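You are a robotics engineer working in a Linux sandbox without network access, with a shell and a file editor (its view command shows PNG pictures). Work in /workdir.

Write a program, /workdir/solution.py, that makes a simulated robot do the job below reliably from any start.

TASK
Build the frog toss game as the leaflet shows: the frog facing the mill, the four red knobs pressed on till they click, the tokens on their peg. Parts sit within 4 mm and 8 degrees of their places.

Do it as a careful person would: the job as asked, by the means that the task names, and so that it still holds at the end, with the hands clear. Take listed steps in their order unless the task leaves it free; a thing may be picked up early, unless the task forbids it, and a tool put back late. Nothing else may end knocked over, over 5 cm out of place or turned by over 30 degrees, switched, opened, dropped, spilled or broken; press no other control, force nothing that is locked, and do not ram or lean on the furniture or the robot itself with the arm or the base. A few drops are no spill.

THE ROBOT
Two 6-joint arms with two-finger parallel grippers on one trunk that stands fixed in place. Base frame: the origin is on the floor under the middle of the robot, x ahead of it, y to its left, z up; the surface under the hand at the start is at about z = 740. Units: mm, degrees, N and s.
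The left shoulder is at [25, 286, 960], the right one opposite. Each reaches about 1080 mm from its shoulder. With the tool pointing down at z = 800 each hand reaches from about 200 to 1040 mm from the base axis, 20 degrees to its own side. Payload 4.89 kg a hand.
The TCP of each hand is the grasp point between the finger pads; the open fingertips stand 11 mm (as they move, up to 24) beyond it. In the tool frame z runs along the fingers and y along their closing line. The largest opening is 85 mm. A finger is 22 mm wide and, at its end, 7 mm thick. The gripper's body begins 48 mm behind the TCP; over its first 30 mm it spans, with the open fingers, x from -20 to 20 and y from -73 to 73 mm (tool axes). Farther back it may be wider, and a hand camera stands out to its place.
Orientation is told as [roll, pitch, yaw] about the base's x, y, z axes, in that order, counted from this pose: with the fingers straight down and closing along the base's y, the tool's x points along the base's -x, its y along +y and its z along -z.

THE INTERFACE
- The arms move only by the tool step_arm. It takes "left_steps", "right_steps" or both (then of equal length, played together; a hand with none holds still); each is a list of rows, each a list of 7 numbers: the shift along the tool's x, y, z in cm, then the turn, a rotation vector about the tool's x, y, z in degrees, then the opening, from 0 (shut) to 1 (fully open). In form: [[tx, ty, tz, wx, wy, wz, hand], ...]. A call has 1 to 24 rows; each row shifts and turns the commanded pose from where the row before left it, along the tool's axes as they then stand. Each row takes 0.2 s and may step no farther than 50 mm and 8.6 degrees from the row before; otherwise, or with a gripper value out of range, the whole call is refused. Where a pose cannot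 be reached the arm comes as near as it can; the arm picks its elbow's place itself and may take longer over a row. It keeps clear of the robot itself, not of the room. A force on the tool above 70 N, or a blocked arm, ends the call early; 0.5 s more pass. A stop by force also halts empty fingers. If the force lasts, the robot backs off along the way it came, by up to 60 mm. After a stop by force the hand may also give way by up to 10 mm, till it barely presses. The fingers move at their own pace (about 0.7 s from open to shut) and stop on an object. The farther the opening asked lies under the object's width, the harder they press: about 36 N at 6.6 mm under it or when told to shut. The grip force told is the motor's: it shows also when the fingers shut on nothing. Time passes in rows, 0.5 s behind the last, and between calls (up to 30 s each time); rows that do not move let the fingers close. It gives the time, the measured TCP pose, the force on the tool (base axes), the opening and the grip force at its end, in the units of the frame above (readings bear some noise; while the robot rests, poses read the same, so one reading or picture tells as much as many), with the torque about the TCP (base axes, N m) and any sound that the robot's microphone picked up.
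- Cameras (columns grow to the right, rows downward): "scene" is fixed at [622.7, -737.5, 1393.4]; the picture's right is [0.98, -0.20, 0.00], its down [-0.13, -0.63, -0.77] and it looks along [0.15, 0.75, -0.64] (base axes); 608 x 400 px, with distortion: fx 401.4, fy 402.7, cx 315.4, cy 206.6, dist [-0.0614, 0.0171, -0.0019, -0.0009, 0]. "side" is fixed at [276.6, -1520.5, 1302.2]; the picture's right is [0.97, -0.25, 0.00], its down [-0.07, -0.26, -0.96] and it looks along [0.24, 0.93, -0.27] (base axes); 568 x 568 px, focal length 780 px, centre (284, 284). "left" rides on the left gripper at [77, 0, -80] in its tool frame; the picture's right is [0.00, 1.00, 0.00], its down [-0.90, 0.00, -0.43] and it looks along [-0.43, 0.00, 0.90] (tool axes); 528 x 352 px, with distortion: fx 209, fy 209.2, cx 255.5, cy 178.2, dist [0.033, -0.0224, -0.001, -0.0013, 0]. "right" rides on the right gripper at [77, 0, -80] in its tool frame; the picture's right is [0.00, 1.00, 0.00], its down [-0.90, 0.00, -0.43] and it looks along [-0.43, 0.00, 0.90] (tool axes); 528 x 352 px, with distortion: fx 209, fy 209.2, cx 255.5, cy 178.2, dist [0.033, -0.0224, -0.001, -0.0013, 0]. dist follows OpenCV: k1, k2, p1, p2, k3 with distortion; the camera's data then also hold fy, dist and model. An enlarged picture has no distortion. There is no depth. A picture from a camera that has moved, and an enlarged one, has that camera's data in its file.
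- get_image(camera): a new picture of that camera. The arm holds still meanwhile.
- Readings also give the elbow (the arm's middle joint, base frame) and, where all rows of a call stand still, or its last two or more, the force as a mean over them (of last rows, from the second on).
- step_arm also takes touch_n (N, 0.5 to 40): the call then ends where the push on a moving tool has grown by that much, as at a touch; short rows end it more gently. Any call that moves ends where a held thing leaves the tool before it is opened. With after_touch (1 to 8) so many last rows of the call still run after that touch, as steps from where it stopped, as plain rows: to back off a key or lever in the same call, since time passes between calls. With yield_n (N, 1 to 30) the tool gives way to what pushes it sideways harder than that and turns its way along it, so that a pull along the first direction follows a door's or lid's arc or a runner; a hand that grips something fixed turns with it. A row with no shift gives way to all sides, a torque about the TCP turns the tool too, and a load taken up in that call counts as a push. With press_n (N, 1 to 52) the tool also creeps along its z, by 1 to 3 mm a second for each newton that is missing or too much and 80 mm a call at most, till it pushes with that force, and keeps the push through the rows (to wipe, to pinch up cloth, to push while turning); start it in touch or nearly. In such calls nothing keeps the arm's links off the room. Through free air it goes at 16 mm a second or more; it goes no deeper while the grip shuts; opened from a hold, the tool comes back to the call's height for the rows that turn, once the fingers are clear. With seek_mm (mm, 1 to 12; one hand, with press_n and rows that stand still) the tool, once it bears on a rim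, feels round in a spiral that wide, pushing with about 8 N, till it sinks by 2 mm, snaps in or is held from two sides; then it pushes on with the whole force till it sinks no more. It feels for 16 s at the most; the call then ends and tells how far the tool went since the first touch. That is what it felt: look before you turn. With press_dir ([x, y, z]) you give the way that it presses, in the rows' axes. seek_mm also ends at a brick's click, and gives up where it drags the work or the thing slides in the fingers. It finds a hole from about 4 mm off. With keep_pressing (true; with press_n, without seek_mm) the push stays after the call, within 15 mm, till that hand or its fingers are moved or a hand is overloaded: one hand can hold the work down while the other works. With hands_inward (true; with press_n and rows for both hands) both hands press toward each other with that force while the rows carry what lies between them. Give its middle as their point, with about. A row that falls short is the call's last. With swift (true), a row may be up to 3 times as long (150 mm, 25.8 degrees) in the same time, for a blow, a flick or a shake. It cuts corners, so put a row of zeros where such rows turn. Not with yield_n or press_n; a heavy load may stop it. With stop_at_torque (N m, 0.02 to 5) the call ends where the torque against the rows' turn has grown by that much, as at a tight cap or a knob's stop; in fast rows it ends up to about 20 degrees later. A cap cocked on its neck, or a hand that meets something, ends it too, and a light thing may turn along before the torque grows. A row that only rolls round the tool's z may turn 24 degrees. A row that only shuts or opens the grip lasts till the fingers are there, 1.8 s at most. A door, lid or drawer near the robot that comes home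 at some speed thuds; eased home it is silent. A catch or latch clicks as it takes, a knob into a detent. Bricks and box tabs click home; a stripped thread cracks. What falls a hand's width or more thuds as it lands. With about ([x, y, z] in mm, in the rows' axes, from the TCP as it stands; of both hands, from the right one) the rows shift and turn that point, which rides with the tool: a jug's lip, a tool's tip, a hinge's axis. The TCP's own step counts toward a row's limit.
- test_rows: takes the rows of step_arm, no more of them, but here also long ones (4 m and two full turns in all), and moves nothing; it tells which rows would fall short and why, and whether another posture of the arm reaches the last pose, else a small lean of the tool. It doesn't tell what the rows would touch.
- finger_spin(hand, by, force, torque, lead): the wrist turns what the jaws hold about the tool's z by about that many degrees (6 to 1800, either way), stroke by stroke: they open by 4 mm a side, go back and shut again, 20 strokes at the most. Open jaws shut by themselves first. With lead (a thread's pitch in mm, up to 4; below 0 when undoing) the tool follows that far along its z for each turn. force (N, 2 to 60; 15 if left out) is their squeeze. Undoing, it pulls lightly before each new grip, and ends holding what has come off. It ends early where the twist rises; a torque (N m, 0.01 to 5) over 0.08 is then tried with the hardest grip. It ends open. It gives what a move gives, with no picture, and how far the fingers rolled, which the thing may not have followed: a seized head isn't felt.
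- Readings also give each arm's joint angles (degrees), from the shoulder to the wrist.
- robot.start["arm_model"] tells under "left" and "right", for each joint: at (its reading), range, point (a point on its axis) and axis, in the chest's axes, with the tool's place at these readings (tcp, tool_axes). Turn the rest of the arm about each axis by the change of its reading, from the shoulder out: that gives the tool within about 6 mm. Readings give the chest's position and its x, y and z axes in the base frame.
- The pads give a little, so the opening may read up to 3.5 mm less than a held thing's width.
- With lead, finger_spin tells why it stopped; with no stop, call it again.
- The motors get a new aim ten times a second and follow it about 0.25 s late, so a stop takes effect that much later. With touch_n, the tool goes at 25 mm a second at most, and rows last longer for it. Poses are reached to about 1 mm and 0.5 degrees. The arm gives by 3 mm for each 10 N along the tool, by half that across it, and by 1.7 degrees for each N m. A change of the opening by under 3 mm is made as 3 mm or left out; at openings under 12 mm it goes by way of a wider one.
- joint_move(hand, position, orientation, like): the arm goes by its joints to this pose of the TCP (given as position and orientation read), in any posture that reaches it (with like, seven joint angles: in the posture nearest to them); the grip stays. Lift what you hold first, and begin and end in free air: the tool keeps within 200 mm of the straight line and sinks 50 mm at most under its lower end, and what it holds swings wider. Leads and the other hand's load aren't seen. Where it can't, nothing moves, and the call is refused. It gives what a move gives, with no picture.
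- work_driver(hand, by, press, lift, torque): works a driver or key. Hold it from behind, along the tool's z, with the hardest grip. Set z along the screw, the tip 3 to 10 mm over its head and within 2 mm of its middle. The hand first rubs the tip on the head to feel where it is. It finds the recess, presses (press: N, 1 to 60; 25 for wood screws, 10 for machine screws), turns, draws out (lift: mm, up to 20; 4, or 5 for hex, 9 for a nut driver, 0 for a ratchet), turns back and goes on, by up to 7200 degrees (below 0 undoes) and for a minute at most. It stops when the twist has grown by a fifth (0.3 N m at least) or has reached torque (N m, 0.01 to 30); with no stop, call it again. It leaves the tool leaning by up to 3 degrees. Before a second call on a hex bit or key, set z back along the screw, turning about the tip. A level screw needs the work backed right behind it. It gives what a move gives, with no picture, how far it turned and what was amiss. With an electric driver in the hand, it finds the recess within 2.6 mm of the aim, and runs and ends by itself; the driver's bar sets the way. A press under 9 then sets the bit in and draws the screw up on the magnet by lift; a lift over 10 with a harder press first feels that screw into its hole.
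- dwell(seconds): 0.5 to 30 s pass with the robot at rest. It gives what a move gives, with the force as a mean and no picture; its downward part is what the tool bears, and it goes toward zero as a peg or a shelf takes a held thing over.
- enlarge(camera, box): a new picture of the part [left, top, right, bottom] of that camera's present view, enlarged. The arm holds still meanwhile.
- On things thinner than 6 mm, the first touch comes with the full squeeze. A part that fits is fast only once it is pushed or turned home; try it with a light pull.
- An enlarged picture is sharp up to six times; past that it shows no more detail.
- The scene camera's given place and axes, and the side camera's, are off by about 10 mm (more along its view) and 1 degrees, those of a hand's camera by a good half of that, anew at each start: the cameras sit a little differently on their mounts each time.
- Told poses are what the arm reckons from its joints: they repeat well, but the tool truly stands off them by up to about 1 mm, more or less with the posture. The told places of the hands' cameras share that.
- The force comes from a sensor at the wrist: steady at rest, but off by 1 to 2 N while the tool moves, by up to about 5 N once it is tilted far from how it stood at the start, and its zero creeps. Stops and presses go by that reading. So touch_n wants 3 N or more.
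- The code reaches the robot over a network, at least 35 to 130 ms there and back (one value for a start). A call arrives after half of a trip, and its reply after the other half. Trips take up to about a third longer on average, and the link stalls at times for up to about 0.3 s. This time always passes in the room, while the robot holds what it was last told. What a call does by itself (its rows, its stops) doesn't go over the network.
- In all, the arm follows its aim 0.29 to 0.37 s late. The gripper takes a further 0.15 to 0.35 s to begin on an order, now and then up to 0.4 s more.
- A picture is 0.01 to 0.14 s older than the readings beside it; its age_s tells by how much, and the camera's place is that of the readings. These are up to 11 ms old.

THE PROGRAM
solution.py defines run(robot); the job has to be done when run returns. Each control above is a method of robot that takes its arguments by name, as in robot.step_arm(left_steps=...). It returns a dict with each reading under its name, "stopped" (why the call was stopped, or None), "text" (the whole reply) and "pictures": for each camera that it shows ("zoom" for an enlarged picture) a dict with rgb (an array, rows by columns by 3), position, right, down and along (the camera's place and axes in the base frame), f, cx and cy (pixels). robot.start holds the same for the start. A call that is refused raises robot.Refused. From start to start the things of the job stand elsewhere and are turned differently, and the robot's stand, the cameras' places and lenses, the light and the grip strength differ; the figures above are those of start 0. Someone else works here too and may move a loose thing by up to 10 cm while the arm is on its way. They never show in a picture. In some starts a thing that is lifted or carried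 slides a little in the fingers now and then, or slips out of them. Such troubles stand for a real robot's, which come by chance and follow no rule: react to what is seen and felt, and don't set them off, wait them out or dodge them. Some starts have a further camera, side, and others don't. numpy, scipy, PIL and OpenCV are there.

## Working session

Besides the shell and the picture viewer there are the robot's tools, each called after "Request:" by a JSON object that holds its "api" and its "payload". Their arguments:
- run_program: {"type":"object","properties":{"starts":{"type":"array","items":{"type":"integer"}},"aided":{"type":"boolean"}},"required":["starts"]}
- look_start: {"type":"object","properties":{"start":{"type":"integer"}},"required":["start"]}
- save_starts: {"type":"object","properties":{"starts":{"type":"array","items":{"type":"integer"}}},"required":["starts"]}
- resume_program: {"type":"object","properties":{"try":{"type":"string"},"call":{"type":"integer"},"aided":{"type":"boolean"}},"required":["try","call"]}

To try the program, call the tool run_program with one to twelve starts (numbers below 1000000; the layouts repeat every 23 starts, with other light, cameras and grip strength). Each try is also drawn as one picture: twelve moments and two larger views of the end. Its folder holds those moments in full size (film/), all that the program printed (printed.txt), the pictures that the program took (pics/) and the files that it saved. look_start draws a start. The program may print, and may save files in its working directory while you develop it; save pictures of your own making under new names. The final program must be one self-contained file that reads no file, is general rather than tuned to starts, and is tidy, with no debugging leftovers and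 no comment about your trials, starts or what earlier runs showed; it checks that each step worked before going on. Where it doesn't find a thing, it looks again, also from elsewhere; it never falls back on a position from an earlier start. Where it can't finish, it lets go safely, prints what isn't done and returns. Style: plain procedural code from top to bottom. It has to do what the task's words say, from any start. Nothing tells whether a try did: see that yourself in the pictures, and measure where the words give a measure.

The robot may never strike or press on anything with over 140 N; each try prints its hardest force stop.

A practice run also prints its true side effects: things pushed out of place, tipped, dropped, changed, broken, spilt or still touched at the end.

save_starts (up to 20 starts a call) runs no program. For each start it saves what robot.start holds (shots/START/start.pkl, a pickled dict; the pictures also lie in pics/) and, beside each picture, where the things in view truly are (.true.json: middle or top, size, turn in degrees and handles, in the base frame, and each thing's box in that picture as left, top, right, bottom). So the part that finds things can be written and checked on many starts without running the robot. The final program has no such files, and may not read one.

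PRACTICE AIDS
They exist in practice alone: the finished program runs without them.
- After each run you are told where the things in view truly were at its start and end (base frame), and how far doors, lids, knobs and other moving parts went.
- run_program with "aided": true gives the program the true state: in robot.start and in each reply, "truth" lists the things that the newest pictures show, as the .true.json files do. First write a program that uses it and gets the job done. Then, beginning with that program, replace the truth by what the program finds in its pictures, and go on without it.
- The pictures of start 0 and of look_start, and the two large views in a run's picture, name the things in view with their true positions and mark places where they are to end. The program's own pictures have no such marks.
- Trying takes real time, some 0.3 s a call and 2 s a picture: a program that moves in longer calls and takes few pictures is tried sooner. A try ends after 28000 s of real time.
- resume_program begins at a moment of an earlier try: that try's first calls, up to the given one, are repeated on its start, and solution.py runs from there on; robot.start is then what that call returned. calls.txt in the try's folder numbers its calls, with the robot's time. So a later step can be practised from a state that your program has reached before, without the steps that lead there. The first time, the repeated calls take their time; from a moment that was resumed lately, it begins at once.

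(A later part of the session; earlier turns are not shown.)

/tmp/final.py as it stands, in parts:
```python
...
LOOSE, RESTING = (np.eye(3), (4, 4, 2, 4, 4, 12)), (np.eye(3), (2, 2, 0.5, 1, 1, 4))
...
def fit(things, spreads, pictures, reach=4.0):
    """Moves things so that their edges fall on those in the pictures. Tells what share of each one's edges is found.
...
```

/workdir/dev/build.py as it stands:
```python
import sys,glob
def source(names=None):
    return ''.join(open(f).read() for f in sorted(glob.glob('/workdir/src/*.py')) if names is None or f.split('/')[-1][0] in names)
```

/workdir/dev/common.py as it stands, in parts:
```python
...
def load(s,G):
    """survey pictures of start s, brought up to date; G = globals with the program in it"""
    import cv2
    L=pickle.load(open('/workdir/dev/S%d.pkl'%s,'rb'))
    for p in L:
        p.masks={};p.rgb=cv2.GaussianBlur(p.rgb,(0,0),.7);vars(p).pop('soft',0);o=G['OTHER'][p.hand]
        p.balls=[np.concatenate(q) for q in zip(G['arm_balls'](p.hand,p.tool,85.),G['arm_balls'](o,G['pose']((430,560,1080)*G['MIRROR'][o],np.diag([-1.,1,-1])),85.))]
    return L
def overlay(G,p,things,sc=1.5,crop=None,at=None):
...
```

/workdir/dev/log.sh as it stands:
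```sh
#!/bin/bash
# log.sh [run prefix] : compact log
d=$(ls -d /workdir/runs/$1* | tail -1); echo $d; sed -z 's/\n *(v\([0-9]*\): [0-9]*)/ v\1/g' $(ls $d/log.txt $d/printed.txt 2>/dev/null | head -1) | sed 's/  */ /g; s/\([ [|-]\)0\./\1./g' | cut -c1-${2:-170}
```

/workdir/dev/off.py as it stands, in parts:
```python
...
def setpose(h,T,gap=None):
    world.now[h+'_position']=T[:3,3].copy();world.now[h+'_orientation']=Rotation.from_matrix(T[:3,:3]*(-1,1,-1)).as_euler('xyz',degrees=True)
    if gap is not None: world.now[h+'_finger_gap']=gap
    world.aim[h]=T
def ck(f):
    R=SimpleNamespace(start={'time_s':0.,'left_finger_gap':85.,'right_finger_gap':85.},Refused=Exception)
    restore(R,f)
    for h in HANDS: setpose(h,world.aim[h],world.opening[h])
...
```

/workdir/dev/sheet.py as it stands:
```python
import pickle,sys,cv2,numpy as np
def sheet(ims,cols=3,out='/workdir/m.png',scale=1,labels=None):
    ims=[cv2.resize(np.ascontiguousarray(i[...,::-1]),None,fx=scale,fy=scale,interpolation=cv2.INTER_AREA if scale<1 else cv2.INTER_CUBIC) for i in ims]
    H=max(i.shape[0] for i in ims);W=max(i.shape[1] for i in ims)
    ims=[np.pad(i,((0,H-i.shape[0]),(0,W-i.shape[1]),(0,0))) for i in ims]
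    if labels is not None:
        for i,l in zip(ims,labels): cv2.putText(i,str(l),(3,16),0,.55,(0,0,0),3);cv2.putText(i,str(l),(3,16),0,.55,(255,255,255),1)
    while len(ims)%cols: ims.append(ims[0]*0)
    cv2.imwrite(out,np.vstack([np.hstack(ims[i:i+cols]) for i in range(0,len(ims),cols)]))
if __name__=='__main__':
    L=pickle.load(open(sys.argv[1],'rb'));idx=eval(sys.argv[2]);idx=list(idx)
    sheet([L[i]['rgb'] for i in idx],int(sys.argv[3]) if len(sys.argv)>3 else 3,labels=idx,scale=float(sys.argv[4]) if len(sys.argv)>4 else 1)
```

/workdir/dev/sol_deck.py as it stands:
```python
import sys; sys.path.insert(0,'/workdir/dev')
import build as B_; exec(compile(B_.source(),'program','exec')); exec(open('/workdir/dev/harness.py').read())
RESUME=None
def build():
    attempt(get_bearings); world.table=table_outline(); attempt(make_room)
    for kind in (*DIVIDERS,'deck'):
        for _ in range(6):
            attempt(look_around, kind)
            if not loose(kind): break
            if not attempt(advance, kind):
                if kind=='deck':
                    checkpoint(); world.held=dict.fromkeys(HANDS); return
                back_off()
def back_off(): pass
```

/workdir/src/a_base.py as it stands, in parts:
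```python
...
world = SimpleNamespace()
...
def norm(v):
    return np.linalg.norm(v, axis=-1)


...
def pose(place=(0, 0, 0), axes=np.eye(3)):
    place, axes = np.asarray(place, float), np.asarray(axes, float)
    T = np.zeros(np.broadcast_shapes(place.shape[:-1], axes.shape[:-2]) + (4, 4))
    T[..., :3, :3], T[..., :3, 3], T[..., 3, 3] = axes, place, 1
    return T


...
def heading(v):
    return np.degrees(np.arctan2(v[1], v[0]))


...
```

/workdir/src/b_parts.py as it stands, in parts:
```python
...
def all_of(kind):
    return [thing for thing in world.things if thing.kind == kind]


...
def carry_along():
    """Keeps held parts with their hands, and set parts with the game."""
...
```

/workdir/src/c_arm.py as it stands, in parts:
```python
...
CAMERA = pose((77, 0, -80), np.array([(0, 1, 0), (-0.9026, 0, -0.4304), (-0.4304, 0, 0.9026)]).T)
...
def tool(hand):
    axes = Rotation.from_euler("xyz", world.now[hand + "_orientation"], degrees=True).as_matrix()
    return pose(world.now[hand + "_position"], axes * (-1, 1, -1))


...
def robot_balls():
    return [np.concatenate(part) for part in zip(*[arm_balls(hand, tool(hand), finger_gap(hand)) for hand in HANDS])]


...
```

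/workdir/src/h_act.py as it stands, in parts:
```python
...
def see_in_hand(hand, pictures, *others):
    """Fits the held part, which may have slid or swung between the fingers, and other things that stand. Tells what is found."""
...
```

```bash
cd /workdir; cp solution.py dev/sol_deck.py; cp bak/final_038.py solution.py; dev/log.sh 039_start95 200 | tail -45; dev/log.sh 039_start97 200 | head -120
```

```text
--- call 114 cpu 49 mem 470
 66 PLAN long divider left seat cost 1.4 width 6 tilts 0 0 [948. 341. 767.]
 103 hover long divider left found .71 [ .15 .34 -.64 |-.97 .16 -.02] open 30.0 v2
 109 shut gap 6.1 of 6.0 [ .32 .15 .32 |-.09 .15 -.03] [-.3, -.1, .4]
--- call 122 cpu 49 mem 470
 122 look [.81 .68] [ .26 .20 3.34 | .27 .88 .03] [ .18 -.08 -.00 |-.00 .00 .06] v3
 124 look [.82 .67] [-.07 .04 -.28 |-.05 .06 -.01] [ .05 .11 -.00 |-.00 .00 -.01] v4
 128 entry 0 False [-.53 -.02 -5.49 | .13 -.19 .09] [.2, 1.0, .3]
 128 look [.79 .69] [-.02 .08 .05 |-.01 -.03 .04] [-.06 .17 -.00 |-.00 .00 -.01] v5
 136 look [.7 .72] [ .09 -.00 .45 | .20 -.18 .02] [-.01 -.01 -.00 |-.00 .00 -.01] v6
 136 foot [ .5 -.3] [.0, .9, 3.6]
 144 SET long divider .72 [ .36 .23 -.35 |-.54 -.02 .03] [ .4 -.3] v7
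--- call 174 cpu 55 mem 470
 144 PLAN short divider left seat cost 1.7 width 6 tilts 0 0 [906. 327. 767.]
 155 hover short divider left found .73 [ .10 .17 -.00 | .23 .28 .01] open 30.0 v8
 161 shut gap 6.1 of 6.0 [-.25 -.76 .32 | .06 -.06 .33] [-.1, .4, .4]
 162 lost at [913.1 305.7 831.2] stopped in row 4 (left hand): the held thing left the tool; the commanded pose is now the measured one .0 since taken 1 s
 162 TROUBLE the short divider has slipped out of the fingers
 202 stock short divider[907. 326. 767.] t0 m1.00 missing [] v9
--- call 230 cpu 56 mem 470
 202 PLAN short divider left seat cost 1.7 width 6 tilts 0 0 [907. 326. 767.]
 212 hover short divider left found .83 [ .15 -.03 .03 | .11 .08 -.01] open 30.0 v10
 218 shut gap 6.1 of 6.0 [-.26 .63 .18 | .04 .01 .22] [-.1, .4, .7]
--- call 238 cpu 57 mem 470
 229 look [.8 .71] [ .23 .09 3.56 | .27 -3.68 .03] [-.09 -.26 -.00 |-.00 .00 -.00] v11
 231 look [.82 .71] [ .09 -.14 -.46 | .02 .01 -.02] [-.09 -.07 -.00 |-.00 .00 .00] v12
 238 entry 0 False [ .49 .79 -4.75 | .03 .22 -.08] [-.4, .0, .5]
 238 look [.82 .75] [-.13 -.03 .23 |-.03 -.08 .02] [ .06 .13 -.00 |-.00 .00 -.01] v13
 246 look [.83 .75] [ .03 .08 .02 |-.24 -.04 .07] [-.06 -.10 -.00 |-.00 .00 .01] v14
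 246 foot [.6 .4] [.0, .0, .1]
 250 SET short divider .91 [-.18 .48 .08 | .19 .29 -.08] [.7 .4] v15
--- call 289 cpu 59 mem 470
 250 PLAN deck left seat cost 2.3 width 44 tilts 0 0 [674. 410. 763.]
 260 hover deck left found .84 [ .09 .38 .01 |-.06 -.01 -.02] open 68.0 v16
 266 shut gap 43.9 of 44.0 [ .44 -.30 -.47 | .17 .11 -.28] [.2, .6, .7]
--- call 299 cpu 59 mem 470
 280 look [.85 .62] [ .14 .06 -.61 | .07 .09 -.16] [-.09 .10 -.00 | .00 .00 .02] v17
 282 look [.86 .71] [ .01 .07 1.13 |-.13 .03 .01] [ .43 .52 -.00 | .00 .00 .07] v18
 284 look [.85 .63] [-.11 -.14 -1.24 | .14 -.11 -.04] [-.40 -.45 -.00 | .00 .00 -.08] v19
 286 look [.85 .55] [-.01 .03 .06 | .01 .01 -.01] [-.07 -.12 -.00 | .00 .00 .03] v20
 295 entry 0 False [ .13 .18 -5.12 |-.16 .09 .01] [.2, .5, -2.2]
 295 look [.85 .79] [ .12 .10 1.14 |-.13 -.01 .10] [ .37 .37 -.00 | .00 .00 .08] v21
 300 look [.84 .67] [ .02 .07 -.27 | .02 .13 -.11] [ .07 -.37 -.00 |-.00 .00 -.04] v22
 300 foot [.4 .1] [-.7, .9, -1.0]
 304 SET deck .87 [-.06 .08 -.15 | .07 -.06 -.08] [.3 .1] v23
/workdir/runs/039_start97
 70 stock cabinet[758. 125. 776.] t0 m1.00 deck[693. 422. 763.] t0 m1.00 tray[ 760. -194. 758.] t0 m1.00 back board[ 890. -190. 791.] t0 m1.00 token[ 626. -124. 769.] t1 m1.00 token[ 628. -199. 769.] 
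--- call 114 cpu 51 mem 470
 70 PLAN long divider left seat cost 1.3 width 6 tilts 0 0 [922. 385. 767.]
 108 hover long divider left found .94 [ .65 .58 .66 |-1.45 .07 -.02] open 30.0 v2
 114 shut gap 6.0 of 6.0 [ .04 .36 -.39 |-.02 .03 -.22] [.3, -.2, .0]
--- call 122 cpu 51 mem 470
 124 look [.92 .67] [ 1.02 -.38 .85 | .33 -1.12 -.09] [-.24 -.51 -.00 | .00 .00 -.02] v3
 126 look [.93 .67] [-.01 -.04 -.43 | .01 .00 .03] [-.07 -.07 -.00 | .00 .00 -.00] v4
 137 entry 0 False [ .27 .22 -5.31 |-.08 .16 -.19] [.1, -.1, -1.2]
 137 look [.92 .67] [ .26 .13 .02 |-.01 -.08 .07] [ .10 -.11 -.00 | .00 .00 .01] v5
 145 look [.96 .79] [-1.87 -.01 -.16 |-.13 .01 -.12] [ .17 .21 -.00 | .00 .00 .01] v6
 145 foot [1. .7] [-.7, .1, 2.4]
 150 SET long divider .96 [ .57 -.23 .68 | .08 -.01 -.02] [.6 .7] v7
--- call 181 cpu 53 mem 470
 150 PLAN short divider left seat cost 1.7 width 6 tilts 0 0 [878. 390. 767.]
 160 hover short divider left found .97 [ .87 -.09 .75 | 1.54 -.21 .03] open 30.0 v8
 166 shut gap 6.0 of 6.0 [-.48 .05 .56 | .04 -.15 -.13] [.1, .6, -.1]
--- call 189 cpu 54 mem 470
 175 look [.61 .66] [ 1.32 -.17 -.74 | 2.54 -3.09 .00] [ 1.13 .76 -.00 | .00 .00 .03] v9
 181 look [.95 .69] [-.76 -.12 1.26 |-1.75 1.63 -.02] [-.69 -.09 -.00 |-.00 .00 -.01] v10
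 183 look [.9 .64] [ .52 .05 .54 | .35 .01 -.02] [ .98 -.03 -.00 |-.00 .00 -.02] v11
 186 look [.93 .57] [-.43 -.05 -.64 |-.19 -.13 .02] [ .14 .15 -.00 |-.00 .00 -.00] v12
 203 entry 0 False [ .36 -.33 -4.70 | .08 .14 .04] [.2, -.2, .5]
 203 look [.66 .58] [-.00 .05 -2.32 | .81 .06 -.10] [ .02 -.04 -.00 |-.00 .00 -.02] v13
 211 look [.92 .59] [ .12 -.04 2.50 |-.88 -.04 .03] [-.12 -.04 -.00 |-.00 .00 .01] v14
 218 entry 1 False [ .17 .18 -4.68 | .12 .07 .11] [.4, -.4, -.4]
 218 look [.65 .68] [-.06 .03 -2.31 | 1.21 .07 -.03] [-.00 .14 -.00 |-.00 .00 .01] v15
 229 look [.88 .66] [-1.50 -.30 -.57 |-1.94 .19 .10] [-1.36 -.52 -.00 |-.00 .00 -.03] v16
 232 look [.85 .65] [ .05 .06 .35 | .04 -.10 -.00] [-.12 -.12 -.00 |-.00 .00 -.02] v17
 238 entry 2 True [-.44 -.54 -1.93 | .20 -.01 -.01] [.1, -.1, -.8]
 241 look [.85 .64] [-.04 -.00 -.94 | .03 1.54 .03] [ .05 .07 -.00 |-.00 .00 .00] v18
 258 entry 3 False [ .25 -.48 -3.68 | .41 .17 -.14] [.4, -1.1, 1.6]
 258 look [.92 .65] [-1.63 -.12 -1.50 |-.02 1.51 -.03] [-.07 .12 -.00 |-.00 .00 -.01] v19
 274 look [.66 .65] [ 3.11 .01 -.86 | 2.03 3.14 -.08] [ .60 .74 -.00 |-.00 -.00 -.01] v20
 280 look [.93 .66] [ .08 .18 3.97 |-1.25 -2.42 .04] [-.01 .13 -.00 |-.00 .00 .01] v21
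 283 look [.79 .6 ] [ .21 .10 -1.25 | .23 .39 -.02] [ .34 -.19 -.00 |-.00 .00 -.01] v22
 286 look [.75 .66] [-.11 -.22 -.71 | 1.56 .49 -.13] [ .05 .21 -.00 |-.00 .00 -.00] v23
 296 entry 4 True [ .42 -.18 -2.24 |-.35 -.06 .03] [.5, -.3, -.3]
 299 look [.75 .65] [-.08 .02 .15 |-.01 -.04 .07] [-.42 -.19 -.00 |-.00 -.00 .02] v24
 302 look [.74 .65] [ .15 -.18 -.16 | .07 .10 -.03] [ .15 .11 -.00 |-.00 -.00 -.02] v25
 318 entry 5 False [ .56 -.07 -4.69 | .14 -.09 .00] [-.3, -1.0, .9]
 318 look [.81 .65] [-.14 -.04 1.88 |-.15 -.97 -.02] [-.22 -.29 -.00 |-.00 -.00 .08] v26
 321 look [.93 .64] [-.34 .39 -1.61 |-1.42 1.69 .25] [-.09 .05 -.00 |-.00 .00 -.03] v27
 321 foot [ 1.4 34.2] [-.9, .0, .2]
 324 TROUBLE the short divider does not go in
--- call 433 cpu 82 mem 470
 339 look [.93 .57] [-.54 .31 .09 |-1.77 .05 .03] [ .81 -.10 -.00 |-.00 .00 .08] v28
 342 look [.93 .59] [-.12 .03 .40 |-.02 -.03 -.04] [-.03 -.16 -.00 |-.00 .00 .02] v29
 347 entry 0 False [ .54 .29 -5.09 | .08 -.06 -.06] [-.2, -.1, -.2]
 347 look [.94 .58] [ .17 .14 -.34 | .02 -.03 -.03] [ .16 .31 -.00 |-.00 .00 .01] v30
 352 look [.95 .58] [-.18 -.21 .02 |-.07 .10 .07] [ .05 -.35 -.00 |-.00 .00 -.03] v31
 352 foot [ .6 17.8] [-.2, .1, -.3]
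 355 look [.93 .58] [ .06 .09 -.07 | .01 -.09 -.01] [ .17 .15 -.00 |-.00 .00 -.00] v32
 370 entry 1 False [ .44 .10 -5.51 | .10 -.02 -.05] [.1, -.8, -.6]
 370 look [.92 .6 ] [-.13 .06 -.06 | .06 .02 -.06] [-.11 -.06 -.00 |-.00 .00 .04] v33
 375 look [.96 .59] [ .08 -.08 -.07 |-.12 .30 .12] [ .04 .00 -.00 |-.00 .00 -.07] v34
 375 foot [ .7 17.5] [.2, -.1, -1.0]
 388 look [.86 .72] [ 1.46 .33 -1.73 | .46 -.65 -.18] [-.62 -.56 -.00 | .00 .00 -.03] v35
 390 look [.9 .7] [ 1.12 -.01 .85 | .04 .81 .11] [-.28 .00 -.00 | .00 .00 -.02] v36
 393 look [.89 .71] [-1.05 .04 -.96 | .01 -.94 -.10] [ .06 -.05 -.00 | .00 .00 .02] v37
 396 look [.87 .71] [-.03 .09 .71 |-.12 .29 .00] [ .06 .03 -.00 | .00 .00 -.03] v38
 409 entry 2 False [ .67 -.26 -5.06 |-.24 -.04 -.07] [-.3, -.2, -1.1]
 409 look [.9 .7] [ 1.47 -.03 -.10 | .07 .74 .03] [-.08 .05 -.00 | .00 .00 .01] v39
 417 look [.86 .63] [ 1.73 -.03 -1.74 | .02 .04 .04] [ .18 .11 -.00 | .00 .00 -.02] v40
 417 foot [4.4 4. ] [-.4, .4, .1]
 421 look [.85 .71] [-3.25 .05 .56 |-.04 -1.48 -.08] [-.06 -.07 -.00 | .00 .00 .03] v41
 424 look [.9 .71] [ .42 -.07 1.40 |-.02 .81 .06] [-.03 -.07 -.00 | .00 .00 -.02] v42
 437 entry 3 True [ .22 -.76 -.13 |-.06 -.04 -.01] [.2, -1.1, -.3]
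 442 look [.93 .69] [-1.57 -.07 1.27 |-.34 .18 -.01] [ .07 .20 -.00 | .00 .00 .06] v43
 445 look [.95 .69] [ .06 -.07 .21 | .02 .05 -.02] [ .00 -.07 -.00 | .00 .00 .01] v44
 458 entry 4 False [-.01 -.14 -5.35 | .03 .30 -.03] [-.5, -.2, .0]
 458 look [.93 .69] [-.04 -.00 -.27 | .02 -.12 -.01] [-.09 -.12 -.00 | .00 .00 -.01] v45
 466 look [.91 .69] [ .31 .13 -.04 |-.19 -.06 -.08] [ .23 .09 -.00 | .00 .00 .02] v46
 466 foot [.4 .7] [-1.6, .2, 4.2]
 472 SET short divider .92 [-.13 -.13 .78 | .15 -.35 -.08] [.2 1. ] v47
--- call 692 cpu 95 mem 470
 472 PLAN deck left seat cost 2.3 width 44 tilts 0 0 [693. 422. 763.]
 480 hover deck left found .84 [ 1.33 .69 -.19 |-.04 -.04 .02] open 68.0 v48
 487 shut gap 44.0 of 44.0 [-.28 .32 .68 | .12 -.40 .13] [-1.5, .4, 2.8]
--- call 702 cpu 95 mem 470
 496 look [.81 .53] [ .92 -.11 -.26 |-.36 .28 .06] [ .33 .14 -.00 | .00 .00 .38] v49
 499 look [.81 .57] [ .07 -.10 .01 | .00 -.02 .01] [ .09 -.19 -.00 | .00 .00 .03] v50
 506 entry 0 True [-.37 -.25 -.74 |-.04 -.02 -.00] [-.5, -.5, -3.0]
 509 look [.81 .56] [ .08 -.02 .01 |-.03 .01 .02] [ .27 .05 -.00 | .00 .00 .07] v51
 518 entry 1 True [ .49 .00 -.43 |-.11 -.03 -.09] [-.2, .0, -2.1]
 523 seek [-.87 .61 -22.99 | .69 .47 -.49] the left tool went since the first touch: [-1.2, .2, -23.2] / stopped in row 3 (left hand): it sank and bears again, or is held from two sides; the c
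 524 look [.83 .88] [ .17 -.05 -.04 | .79 -.26 -.09] [-.82 .38 -.00 | .00 -.00 -.41] v52
 524 foot [.1 .1] [-.4, -.3, -.2]
 528 SET deck .83 [-.24 -.36 -.25 |-.08 .04 .02] [ .5 -. ] v53
```

```bash
cd /workdir; awk '{print $1,$2,$4}' runs/038_start95/calls.txt | sed -n 150,520p | awk '{k=$3; if(k==p){n++} else {if(p!="")printf "%s x%d | ", s, n; s=$1"@"$2" "substr($3,1,4); n=1; p=k}} END{print s, n}' | fold -w 200; ls runs/038_start95/pics | sed -n 1,12p
```

```text
150@122.7 enla x1 | 151@124.3 step x4 | 155@129.8 enla x8 | 163@136.1 step x2 | 165@137.6 enla x8 | 173@140.7 step x2 | 175@142.2 enla x10 | 185@147.1 step x3 | 188@154.9 enla x2 | 190@156.3 step x6 |
 196@172.4 enla x8 | 204@174.4 step x1 | 205@174.5 enla x8 | 213@176.6 step x8 | 221@188.2 enla x8 | 229@194.5 step x2 | 231@196.1 enla x8 | 239@199.1 step x2 | 241@200.6 enla x8 | 249@206.3 step x2 |
 251@210.1 enla x4 | 255@211.6 step x7 | 262@230.6 enla x8 | 270@232.7 step x1 | 271@232.8 enla x8 | 279@234.9 step x1 | 280@234.9 enla x8 | 288@237.0 step x1 | 289@237.1 enla x8 | 297@239.2 step x9 |
 306@250.9 enla x8 | 314@253.0 step x1 | 315@253.1 enla x8 | 323@255.1 step x1 | 324@255.2 enla x8 | 332@257.3 step x5 | 337@279.1 enla x8 | 345@281.4 step x2 | 347@286.2 enla x8 | 355@288.3 step x1 |
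 356@288.3 enla x8 | 364@290.4 step x8 | 372@316.5 enla x8 | 380@318.6 step x8 | 388@350.0 enla x10 | 398@352.2 step x1 | 399@352.2 enla x10 | 409@354.4 step x5 | 414@376.0 enla x10 | 424@378.2 step x
11 | 435@415.9 enla x8 | 443@417.9 step x1 | 444@418.0 enla x8 | 452@419.9 step x1 | 453@420.0 enla x8 | 461@422.0 step x1 | 462@422.0 enla x8 | 470@424.0 step x4 | 474@428.4 enla x8 | 482@430.4 step 
x1 | 483@430.4 enla x8 | 491@432.4 step x1 | 492@432.5 enla x8 | 500@434.5 step x7 | 507@447.4 enla x8 | 515@449.4 step x2 | 517@454.2 enla 4
000_left.json
000_left.png
000_right.json
000_right.png
000_scene.json
000_scene.png
000_side.json
000_side.png
003_zoom.json
003_zoom.png
004_zoom.json
004_zoom.png
```

```bash
cd /workdir; cat runs/038_start95/pics/262_zoom.json; echo; ls runs/038_start95/pics | grep -E "^(25[5-9]|26[0-9]|27[01])_"; cat runs/038_start95/pics/261_left.json 2>/dev/null; cat dev/common.py | head -40; cat dev/v.py
```

```text
{"position": [631.9, 117.2, 909.2], "right": [0.0627, 0.998, 0.0028], "down": [0.9076, -0.0582, 0.4159], "along": [0.4152, -0.0235, -0.9094], "f": 399.8, "cx": 511.5, "cy": 356.9, "age_s": 0.038}
255_zoom.json
255_zoom.png
256_zoom.json
256_zoom.png
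257_zoom.json
257_zoom.png
258_zoom.json
258_zoom.png
262_zoom.json
262_zoom.png
263_zoom.json
263_zoom.png
264_zoom.json
264_zoom.png
265_zoom.json
265_zoom.png
266_zoom.json
266_zoom.png
267_zoom.json
267_zoom.png
268_zoom.json
268_zoom.png
269_zoom.json
269_zoom.png
import sys,time,pickle,glob,json; sys.path.insert(0,'/workdir/dev')
import numpy as np
from sheet import sheet
np.set_printoptions(suppress=True,precision=2,linewidth=170)
KIND={'green game cabinet':'cabinet','long divider':'long divider','short divider':'short divider','cream game deck':'deck','green back board':'back board','brass frog':'frog','black mill post':'post','blue bridge':'bridge','red paddle mill':'mill','brass token':'token','red corner knob':'knob'}
def truth(s):
    T={}
    for f in glob.glob(f'/workdir/shots/{s%23}/pics/*.true.json'):
        for t in json.load(open(f))['things']: T[(t['name'],tuple(t['centre']))]=dict(t,kind=KIND[t['name']])
    return list(T.values())
def load(s,G):
    """survey pictures of start s, brought up to date; G = globals with the program in it"""
    import cv2
    L=pickle.load(open('/workdir/dev/S%d.pkl'%s,'rb'))
    for p in L:
        p.masks={};p.rgb=cv2.GaussianBlur(p.rgb,(0,0),.7);vars(p).pop('soft',0);o=G['OTHER'][p.hand]
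        p.balls=[np.concatenate(q) for q in zip(G['arm_balls'](p.hand,p.tool,85.),G['arm_balls'](o,G['pose']((430,560,1080)*G['MIRROR'][o],np.diag([-1.,1,-1])),85.))]
    return L
def overlay(G,p,things,sc=1.5,crop=None,at=None):
    import cv2
    im=cv2.resize(p.rgb,None,fx=sc,fy=sc,interpolation=cv2.INTER_CUBIC)
    for t in things:
        for u in (G['project'](p,G['outline'](t,p)[0])+.5)*sc-.5: cv2.circle(im,(int(u[0]*16),int(u[1]*16)),9,(0,255,255),-1,cv2.LINE_AA,4)
    if crop:
        u=((G['project'](p,G['middle_of'](things[0]) if at is None else at)+.5)*sc).astype(int);x=max(0,u[0]-crop//2);y=max(0,u[1]-crop//2);im=im[y:y+crop,x:x+crop]
    return im
"""v.py RUN n[:i,j] ... : overlays of saved looks"""
import sys,glob;sys.path.insert(0,'/workdir/dev')
from common import *
import build;exec(build.source())
def look(run,n):
    P,W,idx,label=pickle.load(open(glob.glob('/workdir/runs/%sv%03d.pkl'%(run if run[-1]=='/' else run+'*/',n))[0],'rb'))
    world.things=[]
    for d in W:
        t=new_thing(d['kind'],d['T']);vars(t).update(d);world.things.append(t)
    pics=[]
    for d in P:
        p=SimpleNamespace(**d);p.rgb=np.ascontiguousarray(cv2.imdecode(p.rgb,1)[...,::-1]);p.rgb=p.rgb if hasattr(p,'blurred') else cv2.GaussianBlur(p.rgb,(0,0),.7);p.masks={};pics.append(p)
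    return pics,[world.things[i] for i in idx],label
def draw(p,things,sc=1.):
    im=cv2.resize(p.rgb,None,fx=sc,fy=sc,interpolation=cv2.INTER_CUBIC)
    for t,c in zip(things,[(0,255,255),(255,0,255),(0,255,0)]*9):
        for u in (project(p,outline(t,p)[0])+.5)*sc-.5: cv2.circle(im,(int(u[0]*16),int(u[1]*16)),9,c,-1,cv2.LINE_AA,4)
    return im
def resid(p,things,sc=1.5,reach=1.5):
    im=cv2.resize(p.rgb,None,fx=sc,fy=sc,interpolation=cv2.INTER_CUBIC)
    for t in things:
        P,S=outline(t,p)
        if len(P)<5: continue
        T=edge_terms(p,P,S,crowding(p,P,S),reach);u=project(p,P);n=unit(project(p,P+S/10)-u)[:,::-1]*(1,-1)
        for a,b,c in zip(u,u+T[:,:1]*n,T[:,1]):
            A,B=[tuple((((q+.5)*sc-.5)*16).astype(int)) for q in (a,b)]
            if c>.3: cv2.line(im,A,B,(255,0,0),1,cv2.LINE_AA,4)
            cv2.circle(im,A,12,(0,255,255) if c>.3 else (255,0,255),-1,cv2.LINE_AA,4)
    return im
if __name__=='__main__':
    ims=[];L=[];sc=1.;raw=False;res=False
    for a in sys.argv[2:]:
        if a[0]=='x': sc=float(a[1:]);continue
        if a=='res': res=True;continue
        if a=='raw': raw=True;continue
        n,_,sel=a.partition(':');pics,things,label=look(sys.argv[1],int(n))
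        for i in (map(int,sel.split(',')) if sel else range(len(pics))):
            if res:
                keep=[t.T for t in things]
                for r in(3,1.5): fit(things,[(np.eye(3),(3,)*6)]*len(things),[pics[i]],r)
            ims.append((resid if res else draw)(pics[i],[] if raw else things,max(sc,1)))
            if res:
                for t,T in zip(things,keep): t.T=T
            pass;L.append('%s:%d %s %s %s'%(n,i,label,pics[i].hand,things[0].kind if things else ''))
    sheet(ims,min(len(ims),int(3.01/sc)),labels=L,scale=min(sc,1))
```

```bash
cd /workdir/dev; cat > w1.py <<'E'
"""replays the looks of a final-program run from its saved pictures"""
exec(open('/workdir/dev/off.py').read())
from PIL import Image
def groups(run,first,last):
    out=[];cur=[]
    for l in open('/workdir/runs/%s/calls.txt'%run):
        n,t,_,k=l.split()[:4];n=int(n)
        if k.startswith('enl'):
            if first<=n<=last: cur.append(n)
        elif cur: out.append(cur);cur=[]
    return out
def pictures_of(run,ns):
    out=[]
    for n in ns:
        told=json.load(open('/workdir/runs/%s/pics/%03d_zoom.json'%(run,n)))
        axes=Rotation.from_matrix(np.c_[told["right"],told["down"],told["along"]]@CAMERA[:3,:3].T).as_matrix()
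        T=pose(np.array(told['position'])-axes@CAMERA[:3,3],axes)
        hand='left' if not out or (out[-1].hand=='left' and norm(T[:3,3]-out[-1].tool[:3,3])<1) else 'right'
        if out and out[-1].hand==hand: T=out[-1].tool
        rgb=np.array(Image.open('/workdir/runs/%s/pics/%03d_zoom.png'%(run,n)).convert('RGB'))
        out.append(SimpleNamespace(rgb=cv2.GaussianBlur(rgb,(0,0),.7),f=told['f'],hand=hand,tool=T,masks={},centre=np.array([told['cx'],told['cy']])-.5,eye=T@world.mount[hand]))
        setpose(hand,T,44 if hand=='left' else 85)
    for p in out: p.balls=robot_balls()
    return out
if __name__=='__main__' and len(sys.argv)>1:
    ck('039_start95/ck299.pkl');deck=world.held['left'];cab=all_of('cabinet')[0]
    def note(*a): print(*a)
    def show(*a): pass
    for g in groups('038_start95',262,int(sys.argv[1])):
        P=pictures_of('038_start95',g);carry_along()
        print(g[0],len(g),'L',tool('left')[:3,3],'R',tool('right')[:3,3].round(),end=' ')
        see_in_hand('left',P,cab)
        print('      cab',cab.T[:3,3],'%.2f'%heading(cab.T[:3,0]),'deck',deck.T[:3,3],'%.2f'%(heading(deck.T[:3,0])+180))
E
OMP_NUM_THREADS=1 timeout 500 python w1.py 700 2>&1 | cut -c1-220 | head -90
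```

```text
262 8 L [707.47 112.68 827.97] R [743.  14. 933.] look [0.38 0.49] [ 0.01 -0.18 -3.49 |-0.61 -0.62  0.31] [ 0.21  0.26 -0.00 | 0.00 -0.00 -0.00]
      cab [685.25 113.68 739.99] -93.65 deck [704.98  72.92 794.05] 176.10
Traceback (most recent call last):
  File "/workdir/dev/w1.py", line 30, in <module>
    P=pictures_of('038_start95',g);carry_along()
  File "/workdir/dev/w1.py", line 15, in pictures_of
    told=json.load(open('/workdir/runs/%s/pics/%03d_zoom.json'%(run,n)))
                   ~~~~^^^^^^^^^^^^^^^^^^^^^^^^^^^^^^^^^^^^^^^^^^^^^^^^
FileNotFoundError: [Errno 2] No such file or directory: '/workdir/runs/038_start95/pics/271_zoom.json'
```

```bash
cd /workdir; ls runs/038_start95/pics | grep zoom.png | sed 's/_zoom.png//' | sort -n | awk '{n=$1+0; if(n!=p+1){if(s)printf "%d-%d ", s,p; s=n}; p=n} END{print s"-"p}' | cut -c1-900; sed -n 245,275p runs/038_start95/calls.txt | tr '\n' ';'; ls runs/038_start95/film
```

```text
3-8 11-16 18-23 26-31 33-38 41-46 49-54 56-61 65-70 73-78 80-85 88-93 95-100 103-108 111-116 118-123 127-128 138-145 147-154 156-163 169-176 180-187 190-199 205-206 214-221 223-230 241-248 251-258 262-269 273-276 285-292 294-301 303-309 311-311 313-320 331-338 340-347 349-356 363-370 373-380 382-389 400-407 417-426 428-437 444-453 466-473 475-482 484-491 494-501 506-513 515-522 524-531 540-547 550-557 559-566 568-575 577-584 594-601 604-611 613-620 630-639 641-650 658-667 689-692 700-709 711-720 731-740 755-762 764-771 773-780 788-795 797-800 802-805 807-814 823-831 833-833 835-844 858-867 884-893 895-904 917-926 942-949 951-958 973-980 982-989 991-998 1010-1019 1021-1030 1041-1050 1063-1066 1073-1080 1082-1089 1096-1103 1111-1120 1122-1131 1144-1153 1156-1165 1167-1176 1188-1197 1199-1208 1210-1219 1226-1235 1248-1255 1257-1264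 1273-1280 1282-1289 1291-1298 1308-1317 1319-1328 1334-1343
245 200.8 s enlarge;246 200.9 s enlarge;247 201.0 s enlarge;248 201.0 s enlarge;249 206.3 s step_arm;250 210.0 s step_arm;251 210.1 s enlarge;252 210.1 s enlarge;253 210.2 s enlarge;254 210.2 s enlarge;255 211.6 s step_arm;256 214.5 s step_arm;257 216.4 s step_arm;258 217.9 s step_arm;259 223.4 s step_arm;260 225.1 s step_arm;261 230.6 s step_arm;262 230.6 s enlarge;263 230.7 s enlarge;264 230.7 s enlarge;265 230.8 s enlarge;266 230.8 s enlarge;267 230.9 s enlarge;268 231.0 s enlarge;269 231.0 s enlarge;270 232.7 s step_arm;271 232.8 s enlarge;272 232.8 s enlarge;273 232.9 s enlarge;274 232.9 s enlarge;275 233.0 s enlarge;00_0s.png
01_58s.png
02_147s.png
03_278s.png
04_470s.png
05_749s.png
06_1102s.png
07_1369s.png
08_1686s.png
09_2222s.png
10_2740s.png
11_3330s.png
```

```bash
cd /workdir/dev; python - <<'E'
s=open('w1.py').read()
s=s.replace("""    out=[];cur=[]
""","""    out=[];cur=[];Zs=iter(sorted(int(f.split('/')[-1][:-10]) for f in glob.glob('/workdir/runs/%s/pics/*_zoom.json'%run)))
""").replace("""            if first<=n<=last: cur.append(n)""","""            z=next(Zs)
            if first<=n<=last: cur.append(z)""")
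open('w1.py','w').write(s)
E
OMP_NUM_THREADS=1 timeout 500 python w1.py 700 2>&1 | cut -c1-220 | head -90
```

```text
285 8 L [727.4  112.12 863.61] R [776. -38. 985.] look [0.58 0.52] [-0.76  0.39 -0.50 | 0.04 -0.32 -0.10] [-1.76  1.16 -0.00 | 0.00  0.00 -0.04]
      cab [683.27 114.57 739.99] -93.69 deck [687.67 113.13 826.92] 86.85
294 8 L [723.76 112.74 853.67] R [776. -38. 984.] look [0.84 0.66] [ 0.11 -0.10  1.53 |-0.06  0.15  0.05] [ 0.73  2.45 -0.00 |-0.00  0.00 -0.51]
      cab [684.   117.02 739.99] -94.20 deck [684.09 114.64 815.34] 85.79
303 8 L [724.93 113.46 854.99] R [775. -38. 984.] look [0.86 0.53] [-0.09 -0.28  0.65 |-0.01 -0.02  0.00] [ 2.10  4.22  0.00 |-0.00  0.00  1.37]
      cab [686.1  121.24 739.99] -92.83 deck [685.07 114.93 815.9 ] 86.27
313 8 L [723.45 113.47 854.17] R [775. -38. 984.] look [0.67 0.62] [ 0.21  0.03 -0.48 | 0.02 -0.12 -0.05] [ 0.85  1.41  0.00 |-0.00  0.00 -0.77]
      cab [686.95 122.65 739.99] -93.60 deck [683.63 115.1  815.56] 86.33
331 8 L [722.   113.41 853.39] R [775. -38. 984.] look [0.81 0.47] [-0.19 -0.02  0.09 | 0.03  0.02  0.06] [-0.36  2.70 -0.00 |-0.00  0.00  0.37]
      cab [686.59 125.35 739.99] -93.23 deck [682.21 115.4  814.64] 85.77
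340 8 L [720.61 113.6  853.6 ] R [775. -38. 984.] look [0.58 0.54] [-0.25  0.25 -0.95 | 0.06 -0.05 -0.06] [-0.82  0.99 -0.00 | 0.00  0.00 -0.40]
      cab [685.77 126.34 739.99] -93.63 deck [681.04 115.3  815.79] 85.82
349 8 L [719.17 112.51 853.69] R [775. -38. 984.] look [0.59 0.57] [ 0.00  0.06 -0.30 | 0.01 -0.01 -0.01] [ 1.31  4.38 -0.00 |-0.00  0.00  0.11]
      cab [687.08 130.71 739.99] -93.52 deck [679.64 114.22 816.19] 85.82
363 8 L [717.56 113.77 845.13] R [775. -38. 984.] look [0.59 0.59] [ 0.08 -0.06 -3.53 | 0.04  0.00  0.05] [ 0.18  3.95 -0.00 | 0.00  0.00 -0.05]
      cab [687.27 134.67 739.99] -93.57 deck [677.7  117.71 811.65] 83.00
373 8 L [718.21 113.24 851.04] R [542.   4. 976.] look [0.82 0.34] [ 0.21 -0.50  1.59 |-0.16  0.06  0.06] [-0.14  0.25  0.00 |-0.00  0.00 -0.31]
      cab [687.27 134.67 739.99] -93.57 deck [678.25 117.24 815.58] 82.96
382 8 L [715.97 112.75 850.24] R [542.   4. 976.] look [0.61 0.61] [-0.31 -0.33 -0.70 |-0.03 -0.02  0.02] [-1.65 -0.03  0.00 | 0.00 -0.00 -0.44]
      cab [685.62 134.64 739.99] -94.01 deck [675.58 114.35 815.39] 85.94
400 8 L [716.4  112.89 849.82] R [542.   4. 976.] look [0.58 0.5 ] [-0.21  0.02 -0.36 | 0.15  0.43 -0.03] [-0.11  0.36 -0.00 | 0.00 -0.00 -0.31]
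      cab [685.51 135.   739.99] -94.33 deck [675.79 114.5  815.54] 86.13
417 10 L [719.02 114.56 848.08] R [773. -40. 965.] look [0.69 0.63] [ 1.03  0.94 -0.70 |-0.08 -0.08 -0.03] [-0.90 -5.01 -0.00 | 0.00  0.00  0.80]
      cab [684.61 129.99 739.99] -93.52 deck [679.58 116.59 814.33] 86.32
428 10 L [715.53 113.05 851.13] R [773. -40. 965.] look [0.86 0.6 ] [ 0.92  0.01  0.27 | 0.08 -0.04 -0.03] [ 1.92 -3.42 -0.00 |-0.00  0.00 -0.13]
      cab [686.53 126.57 739.99] -93.65 deck [676.04 116.24 817.22] 86.35
444 10 L [715.29 113.07 850.82] R [773. -40. 965.] look [0.69 0.62] [-0.85  0.09 -0.50 |-0.20 -0.06  0.07] [-0.67 -4.33 -0.00 |-0.00 -0.00 -0.00]
      cab [685.86 122.24 739.99] -93.66 deck [675.84 115.25 817.49] 85.98
466 8 L [715.08 113.53 859.04] R [765. -39. 983.] look [0.59 0.54] [-0.67 -0.14  0.43 | 0.16 -0.22 -0.05] [ 0.65  0.46 -0.00 |-0.00  0.00  0.13]
      cab [686.51 122.7  739.99] -93.52 deck [675.52 115.08 825.12] 86.27
475 8 L [714.59 112.81 849.96] R [765. -39. 983.] look [0.6  0.53] [-0.06 -0.10  0.24 | 0.02  0.00  0.02] [ 0.33  2.09 -0.00 | 0.00  0.00 -0.03]
      cab [686.83 124.79 739.99] -93.55 deck [674.92 114.3  815.79] 86.26
484 8 L [713.84 112.11 850.16] R [765. -39. 983.] look [0.6  0.53] [ 0.02 -0.01 -0.23 |-0.00 -0.02  0.01] [-0.22 -0.49 -0.00 | 0.00  0.00  0.00]
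      cab [686.62 124.3  739.99] -93.55 deck [674.18 113.6  816.21] 86.26
494 8 L [712.9  113.97 849.69] R [765. -39. 983.] look [0.59 0.54] [-0.04 -0.10 -0.08 |-0.01  0.05  0.02] [ 0.18  1.82 -0.00 |-0.00  0.00 -0.00]
      cab [686.8  126.12 739.99] -93.55 deck [672.95 115.18 816.04] 86.69
506 8 L [712.04 113.59 850.89] R [765. -39. 983.] look [0.58 0.52] [ 0.17  0.06 -0.09 | 0.01 -0.05 -0.03] [-0.05  1.01 -0.00 | 0.00  0.00 -0.03]
      cab [686.75 127.13 739.99] -93.58 deck [672.28 115.33 817.2 ] 86.17
515 8 L [710.74 114.22 850.87] R [765. -39. 983.] look [0.59 0.52] [-0.19  0.10  0.14 |-0.03  0.02 -0.02] [ 0.10  1.50 -0.00 | 0.00  0.00  0.11]
      cab [686.85 128.63 739.99] -93.47 deck [671.09 115.77 817.03] 86.18
524 8 L [709.37 112.91 850.07] R [765. -39. 983.] look [0.58 0.52] [-0.01 -0.12 -0.04 | 0.03 -0.02  0.03] [ 0.48  6.17 -0.00 | 0.00  0.00 -0.19]
      cab [687.34 134.8  739.99] -93.66 deck [669.59 114.44 816.27] 86.17
540 8 L [708.26 114.16 830.92] R [765. -39. 983.] look [0.58 0.56] [-0.03  0.35  0.30 | 0.38  0.37 -0.05] [-1.65  2.61 -0.00 |-0.00  0.00  0.03]
      cab [685.69 137.41 739.98] -93.63 deck [664.54 116.11 802.36] 85.82
550 8 L [708.5  114.26 845.9 ] R [531.   3. 976.] look [0.71 0.66] [ 0.29 -0.44  1.98 |-0.21  0.15  0.11] [-0.47  1.78 -0.00 | 0.00 -0.00 -0.00]
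      cab [685.21 139.18 739.98] -93.63 deck [664.24 116.64 815.35] 85.68
559 8 L [708.9  113.79 850.51] R [531.   3. 976.] look [0.84 0.69] [ 0.02 -0.58 -1.71 | 0.15 -0.07 -0.07] [ 5.59  3.38  0.00 | 0.00  0.00  0.12]
      cab [690.81 142.56 739.98] -93.52 deck [668.53 115.36 815.91] 86.76
568 8 L [710.51 113.48 850.82] R [531.   3. 976.] look [0.6  0.68] [-0.28 -0.08  1.63 |-0.21 -0.00  0.05] [ 0.85  3.03  0.00 |-0.00  0.00 -0.00]
      cab [691.66 145.59 739.99] -93.52 deck [670.13 114.75 814.6 ] 86.74
577 8 L [710.51 113.49 850.82] R [531.   3. 976.] look [0.85 0.59] [ 0.26 -0.03 -0.83 | 0.12 -0.02 -0.04] [ 0.79  1.89  0.00 |-0.00  0.00  0.06]
      cab [692.44 147.48 739.99] -93.46 deck [670.07 115.01 815.43] 86.77
594 8 L [710.51 113.07 830.73] R [531.   3. 976.] look [0.61 0.42] [-0.30  0.45 -0.14 | 0.02 -0.28 -0.04] [-1.18  1.27 -0.00 |-0.00 -0.00 -0.80]
      cab [691.27 148.75 739.99] -94.26 deck [666.09 114.62 801.24] 86.42
604 8 L [712.76 114.04 850.6 ] R [531.   3. 976.] look [0.55 0.22] [-0.13 -0.42 -0.92 | 0.08  0.10  0.10] [ 6.33  8.73  0.00 | 0.00  0.00  0.63]
      cab [691.27 148.75 739.99] -94.26 deck [672.16 115.28 816.42] 86.29
613 8 L [716.27 112.66 850.69] R [531.   3. 976.] look [0.84 0.39] [ 0.43  0.15  1.24 |-0.09  0.05 -0.05] [ 4.79  4.86  0.00 | 0.00  0.00  0.52]
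      cab [696.05 153.61 739.99] -93.74 deck [675.89 114.33 815.27] 86.36
630 10 L [718.89 113.   847.94] R [773. -43. 964.] look [0.68 0.53] [ 0.37  0.85 -1.93 |-0.21  0.15  0.04] [-2.63 -3.71  0.00 | 0.00  0.00 -0.12]
      cab [693.42 149.9  739.99] -93.86 deck [679.54 115.07 814.35] 86.11
641 10 L [716.08 113.19 850.85] R [773. -43. 964.] look [0.69 0.57] [ 0.24  0.07  0.37 | 0.14 -0.07 -0.06] [-4.96 -5.01 -0.00 |-0.00  0.00  0.99]
      cab [688.46 144.89 739.99] -92.87 deck [676.67 115.34 816.99] 86.67
658 10 L [716.05 113.35 850.32] R [773. -43. 964.] look [0.7  0.73] [-0.09 -0.03 -0.05 |-0.11 -0.00  0.02] [-0.71 -1.84  0.00 |-0.00 -0.00 -0.78]
      cab [687.75 143.05 739.99] -93.66 deck [676.71 115.68 816.45] 86.18
689 4 L [718.43 427.92 829.68] R [773. -43. 964.] look [0.28 0.17] [-0.34  0.32  0.81 | 0.03 -0.53  1.12] [-0.88  1.06 -0.00 |-0.00  0.00  0.89]
      cab [687.75 143.05 739.99] -93.66 deck [701.89 388.35 800.34] 179.83
700 10 L [713.39 102.8  861.83] R [560. -59. 929.] look [0.33 0.54] [ 0.83 -0.15  3.51 | 0.65 -11.83 -0.00] [-1.84 -1.27 -0.00 |-0.00 -0.00 -0.06]
      cab [685.91 141.78 739.99] -93.72 deck [675.17 121.93 832.29] 86.27
711 10 L [715.98 102.92 853.32] R [560. -59. 929.] look [0.31 0.38] [ 1.65  0.45  0.68 |-0.59  0.08 -0.23] [-0.77 -0.72 -0.00 |-0.00 -0.00 -0.14]
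      cab [685.15 141.06 739.99] -93.86 deck [677.48 122.09 824.16] 85.96
731 8 L [715.55 102.59 852.34] R [560. -59. 929.] look [0.36 0.51] [ 3.50  0.24 -2.10 | 0.39 -0.02  0.03] [ 0.96 -1.10 -0.00 |-0.00 -0.00  0.17]
      cab [686.1  139.96 739.98] -93.69 deck [677.44 123.8  826.59] 86.29
```

```bash
cd /workdir/dev; cat > w2.py <<'E'
import sys;A=sys.argv[1:];sys.argv=sys.argv[:1]
exec(open('/workdir/dev/w1.py').read())
ck('039_start95/ck299.pkl');deck=world.held['left'];cab=all_of('cabinet')[0];C0=cab.T.copy();G0=deck.grip.copy()
told=json.load(open('/workdir/runs/038_start95/pics/000_left.json'));print({k:told[k] for k in told if k in('position','f','cx','cy')})
print(open('/workdir/runs/038_start95/printed.txt').read()[:50]);print(world.mount['left']-CAMERA,world.mount['right']-CAMERA)
G=groups('038_start95',262,700)
P=pictures_of('038_start95',G[int(A[0])]);carry_along()
print(fit([deck],[LOOSE],P,2),deck.T[:3,3]);cab.T=C0
ims=[overlay(globals(),p,[cab],1.) for p in P]
sheet(ims,3,labels=[p.hand for p in P])
E
OMP_NUM_THREADS=1 python w2.py 1 | head -30; cat sheet.py
```

```text
{'position': [495.8, 188.2, 1085.8], 'f': 209.0, 'cx': 255.5, 'cy': 178.2}
Setback: the deck does not go in.
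Setback: the dec
[[ 0.01 -0.    0.01  6.78]
 [-0.    0.    0.01 -4.7 ]
 [-0.    0.01  0.    1.09]
 [ 0.    0.    0.    0.  ]] [[ 0.01 -0.    0.   -3.67]
 [-0.    0.    0.01  5.14]
 [-0.    0.    0.   -8.28]
 [ 0.    0.    0.    0.  ]]
[0.58] [684.55 114.25 816.5 ]
import pickle,sys,cv2,numpy as np
def sheet(ims,cols=3,out='/workdir/m.png',scale=1,labels=None):
    ims=[cv2.resize(np.ascontiguousarray(i[...,::-1]),None,fx=scale,fy=scale,interpolation=cv2.INTER_AREA if scale<1 else cv2.INTER_CUBIC) for i in ims]
    H=max(i.shape[0] for i in ims);W=max(i.shape[1] for i in ims)
    ims=[np.pad(i,((0,H-i.shape[0]),(0,W-i.shape[1]),(0,0))) for i in ims]
    if labels is not None:
        for i,l in zip(ims,labels): cv2.putText(i,str(l),(3,16),0,.55,(0,0,0),3);cv2.putText(i,str(l),(3,16),0,.55,(255,255,255),1)
    while len(ims)%cols: ims.append(ims[0]*0)
    cv2.imwrite(out,np.vstack([np.hstack(ims[i:i+cols]) for i in range(0,len(ims),cols)]))
if __name__=='__main__':
    L=pickle.load(open(sys.argv[1],'rb'));idx=eval(sys.argv[2]);idx=list(idx)
    sheet([L[i]['rgb'] for i in idx],int(sys.argv[3]) if len(sys.argv)>3 else 3,labels=idx,scale=float(sys.argv[4]) if len(sys.argv)>4 else 1)
```

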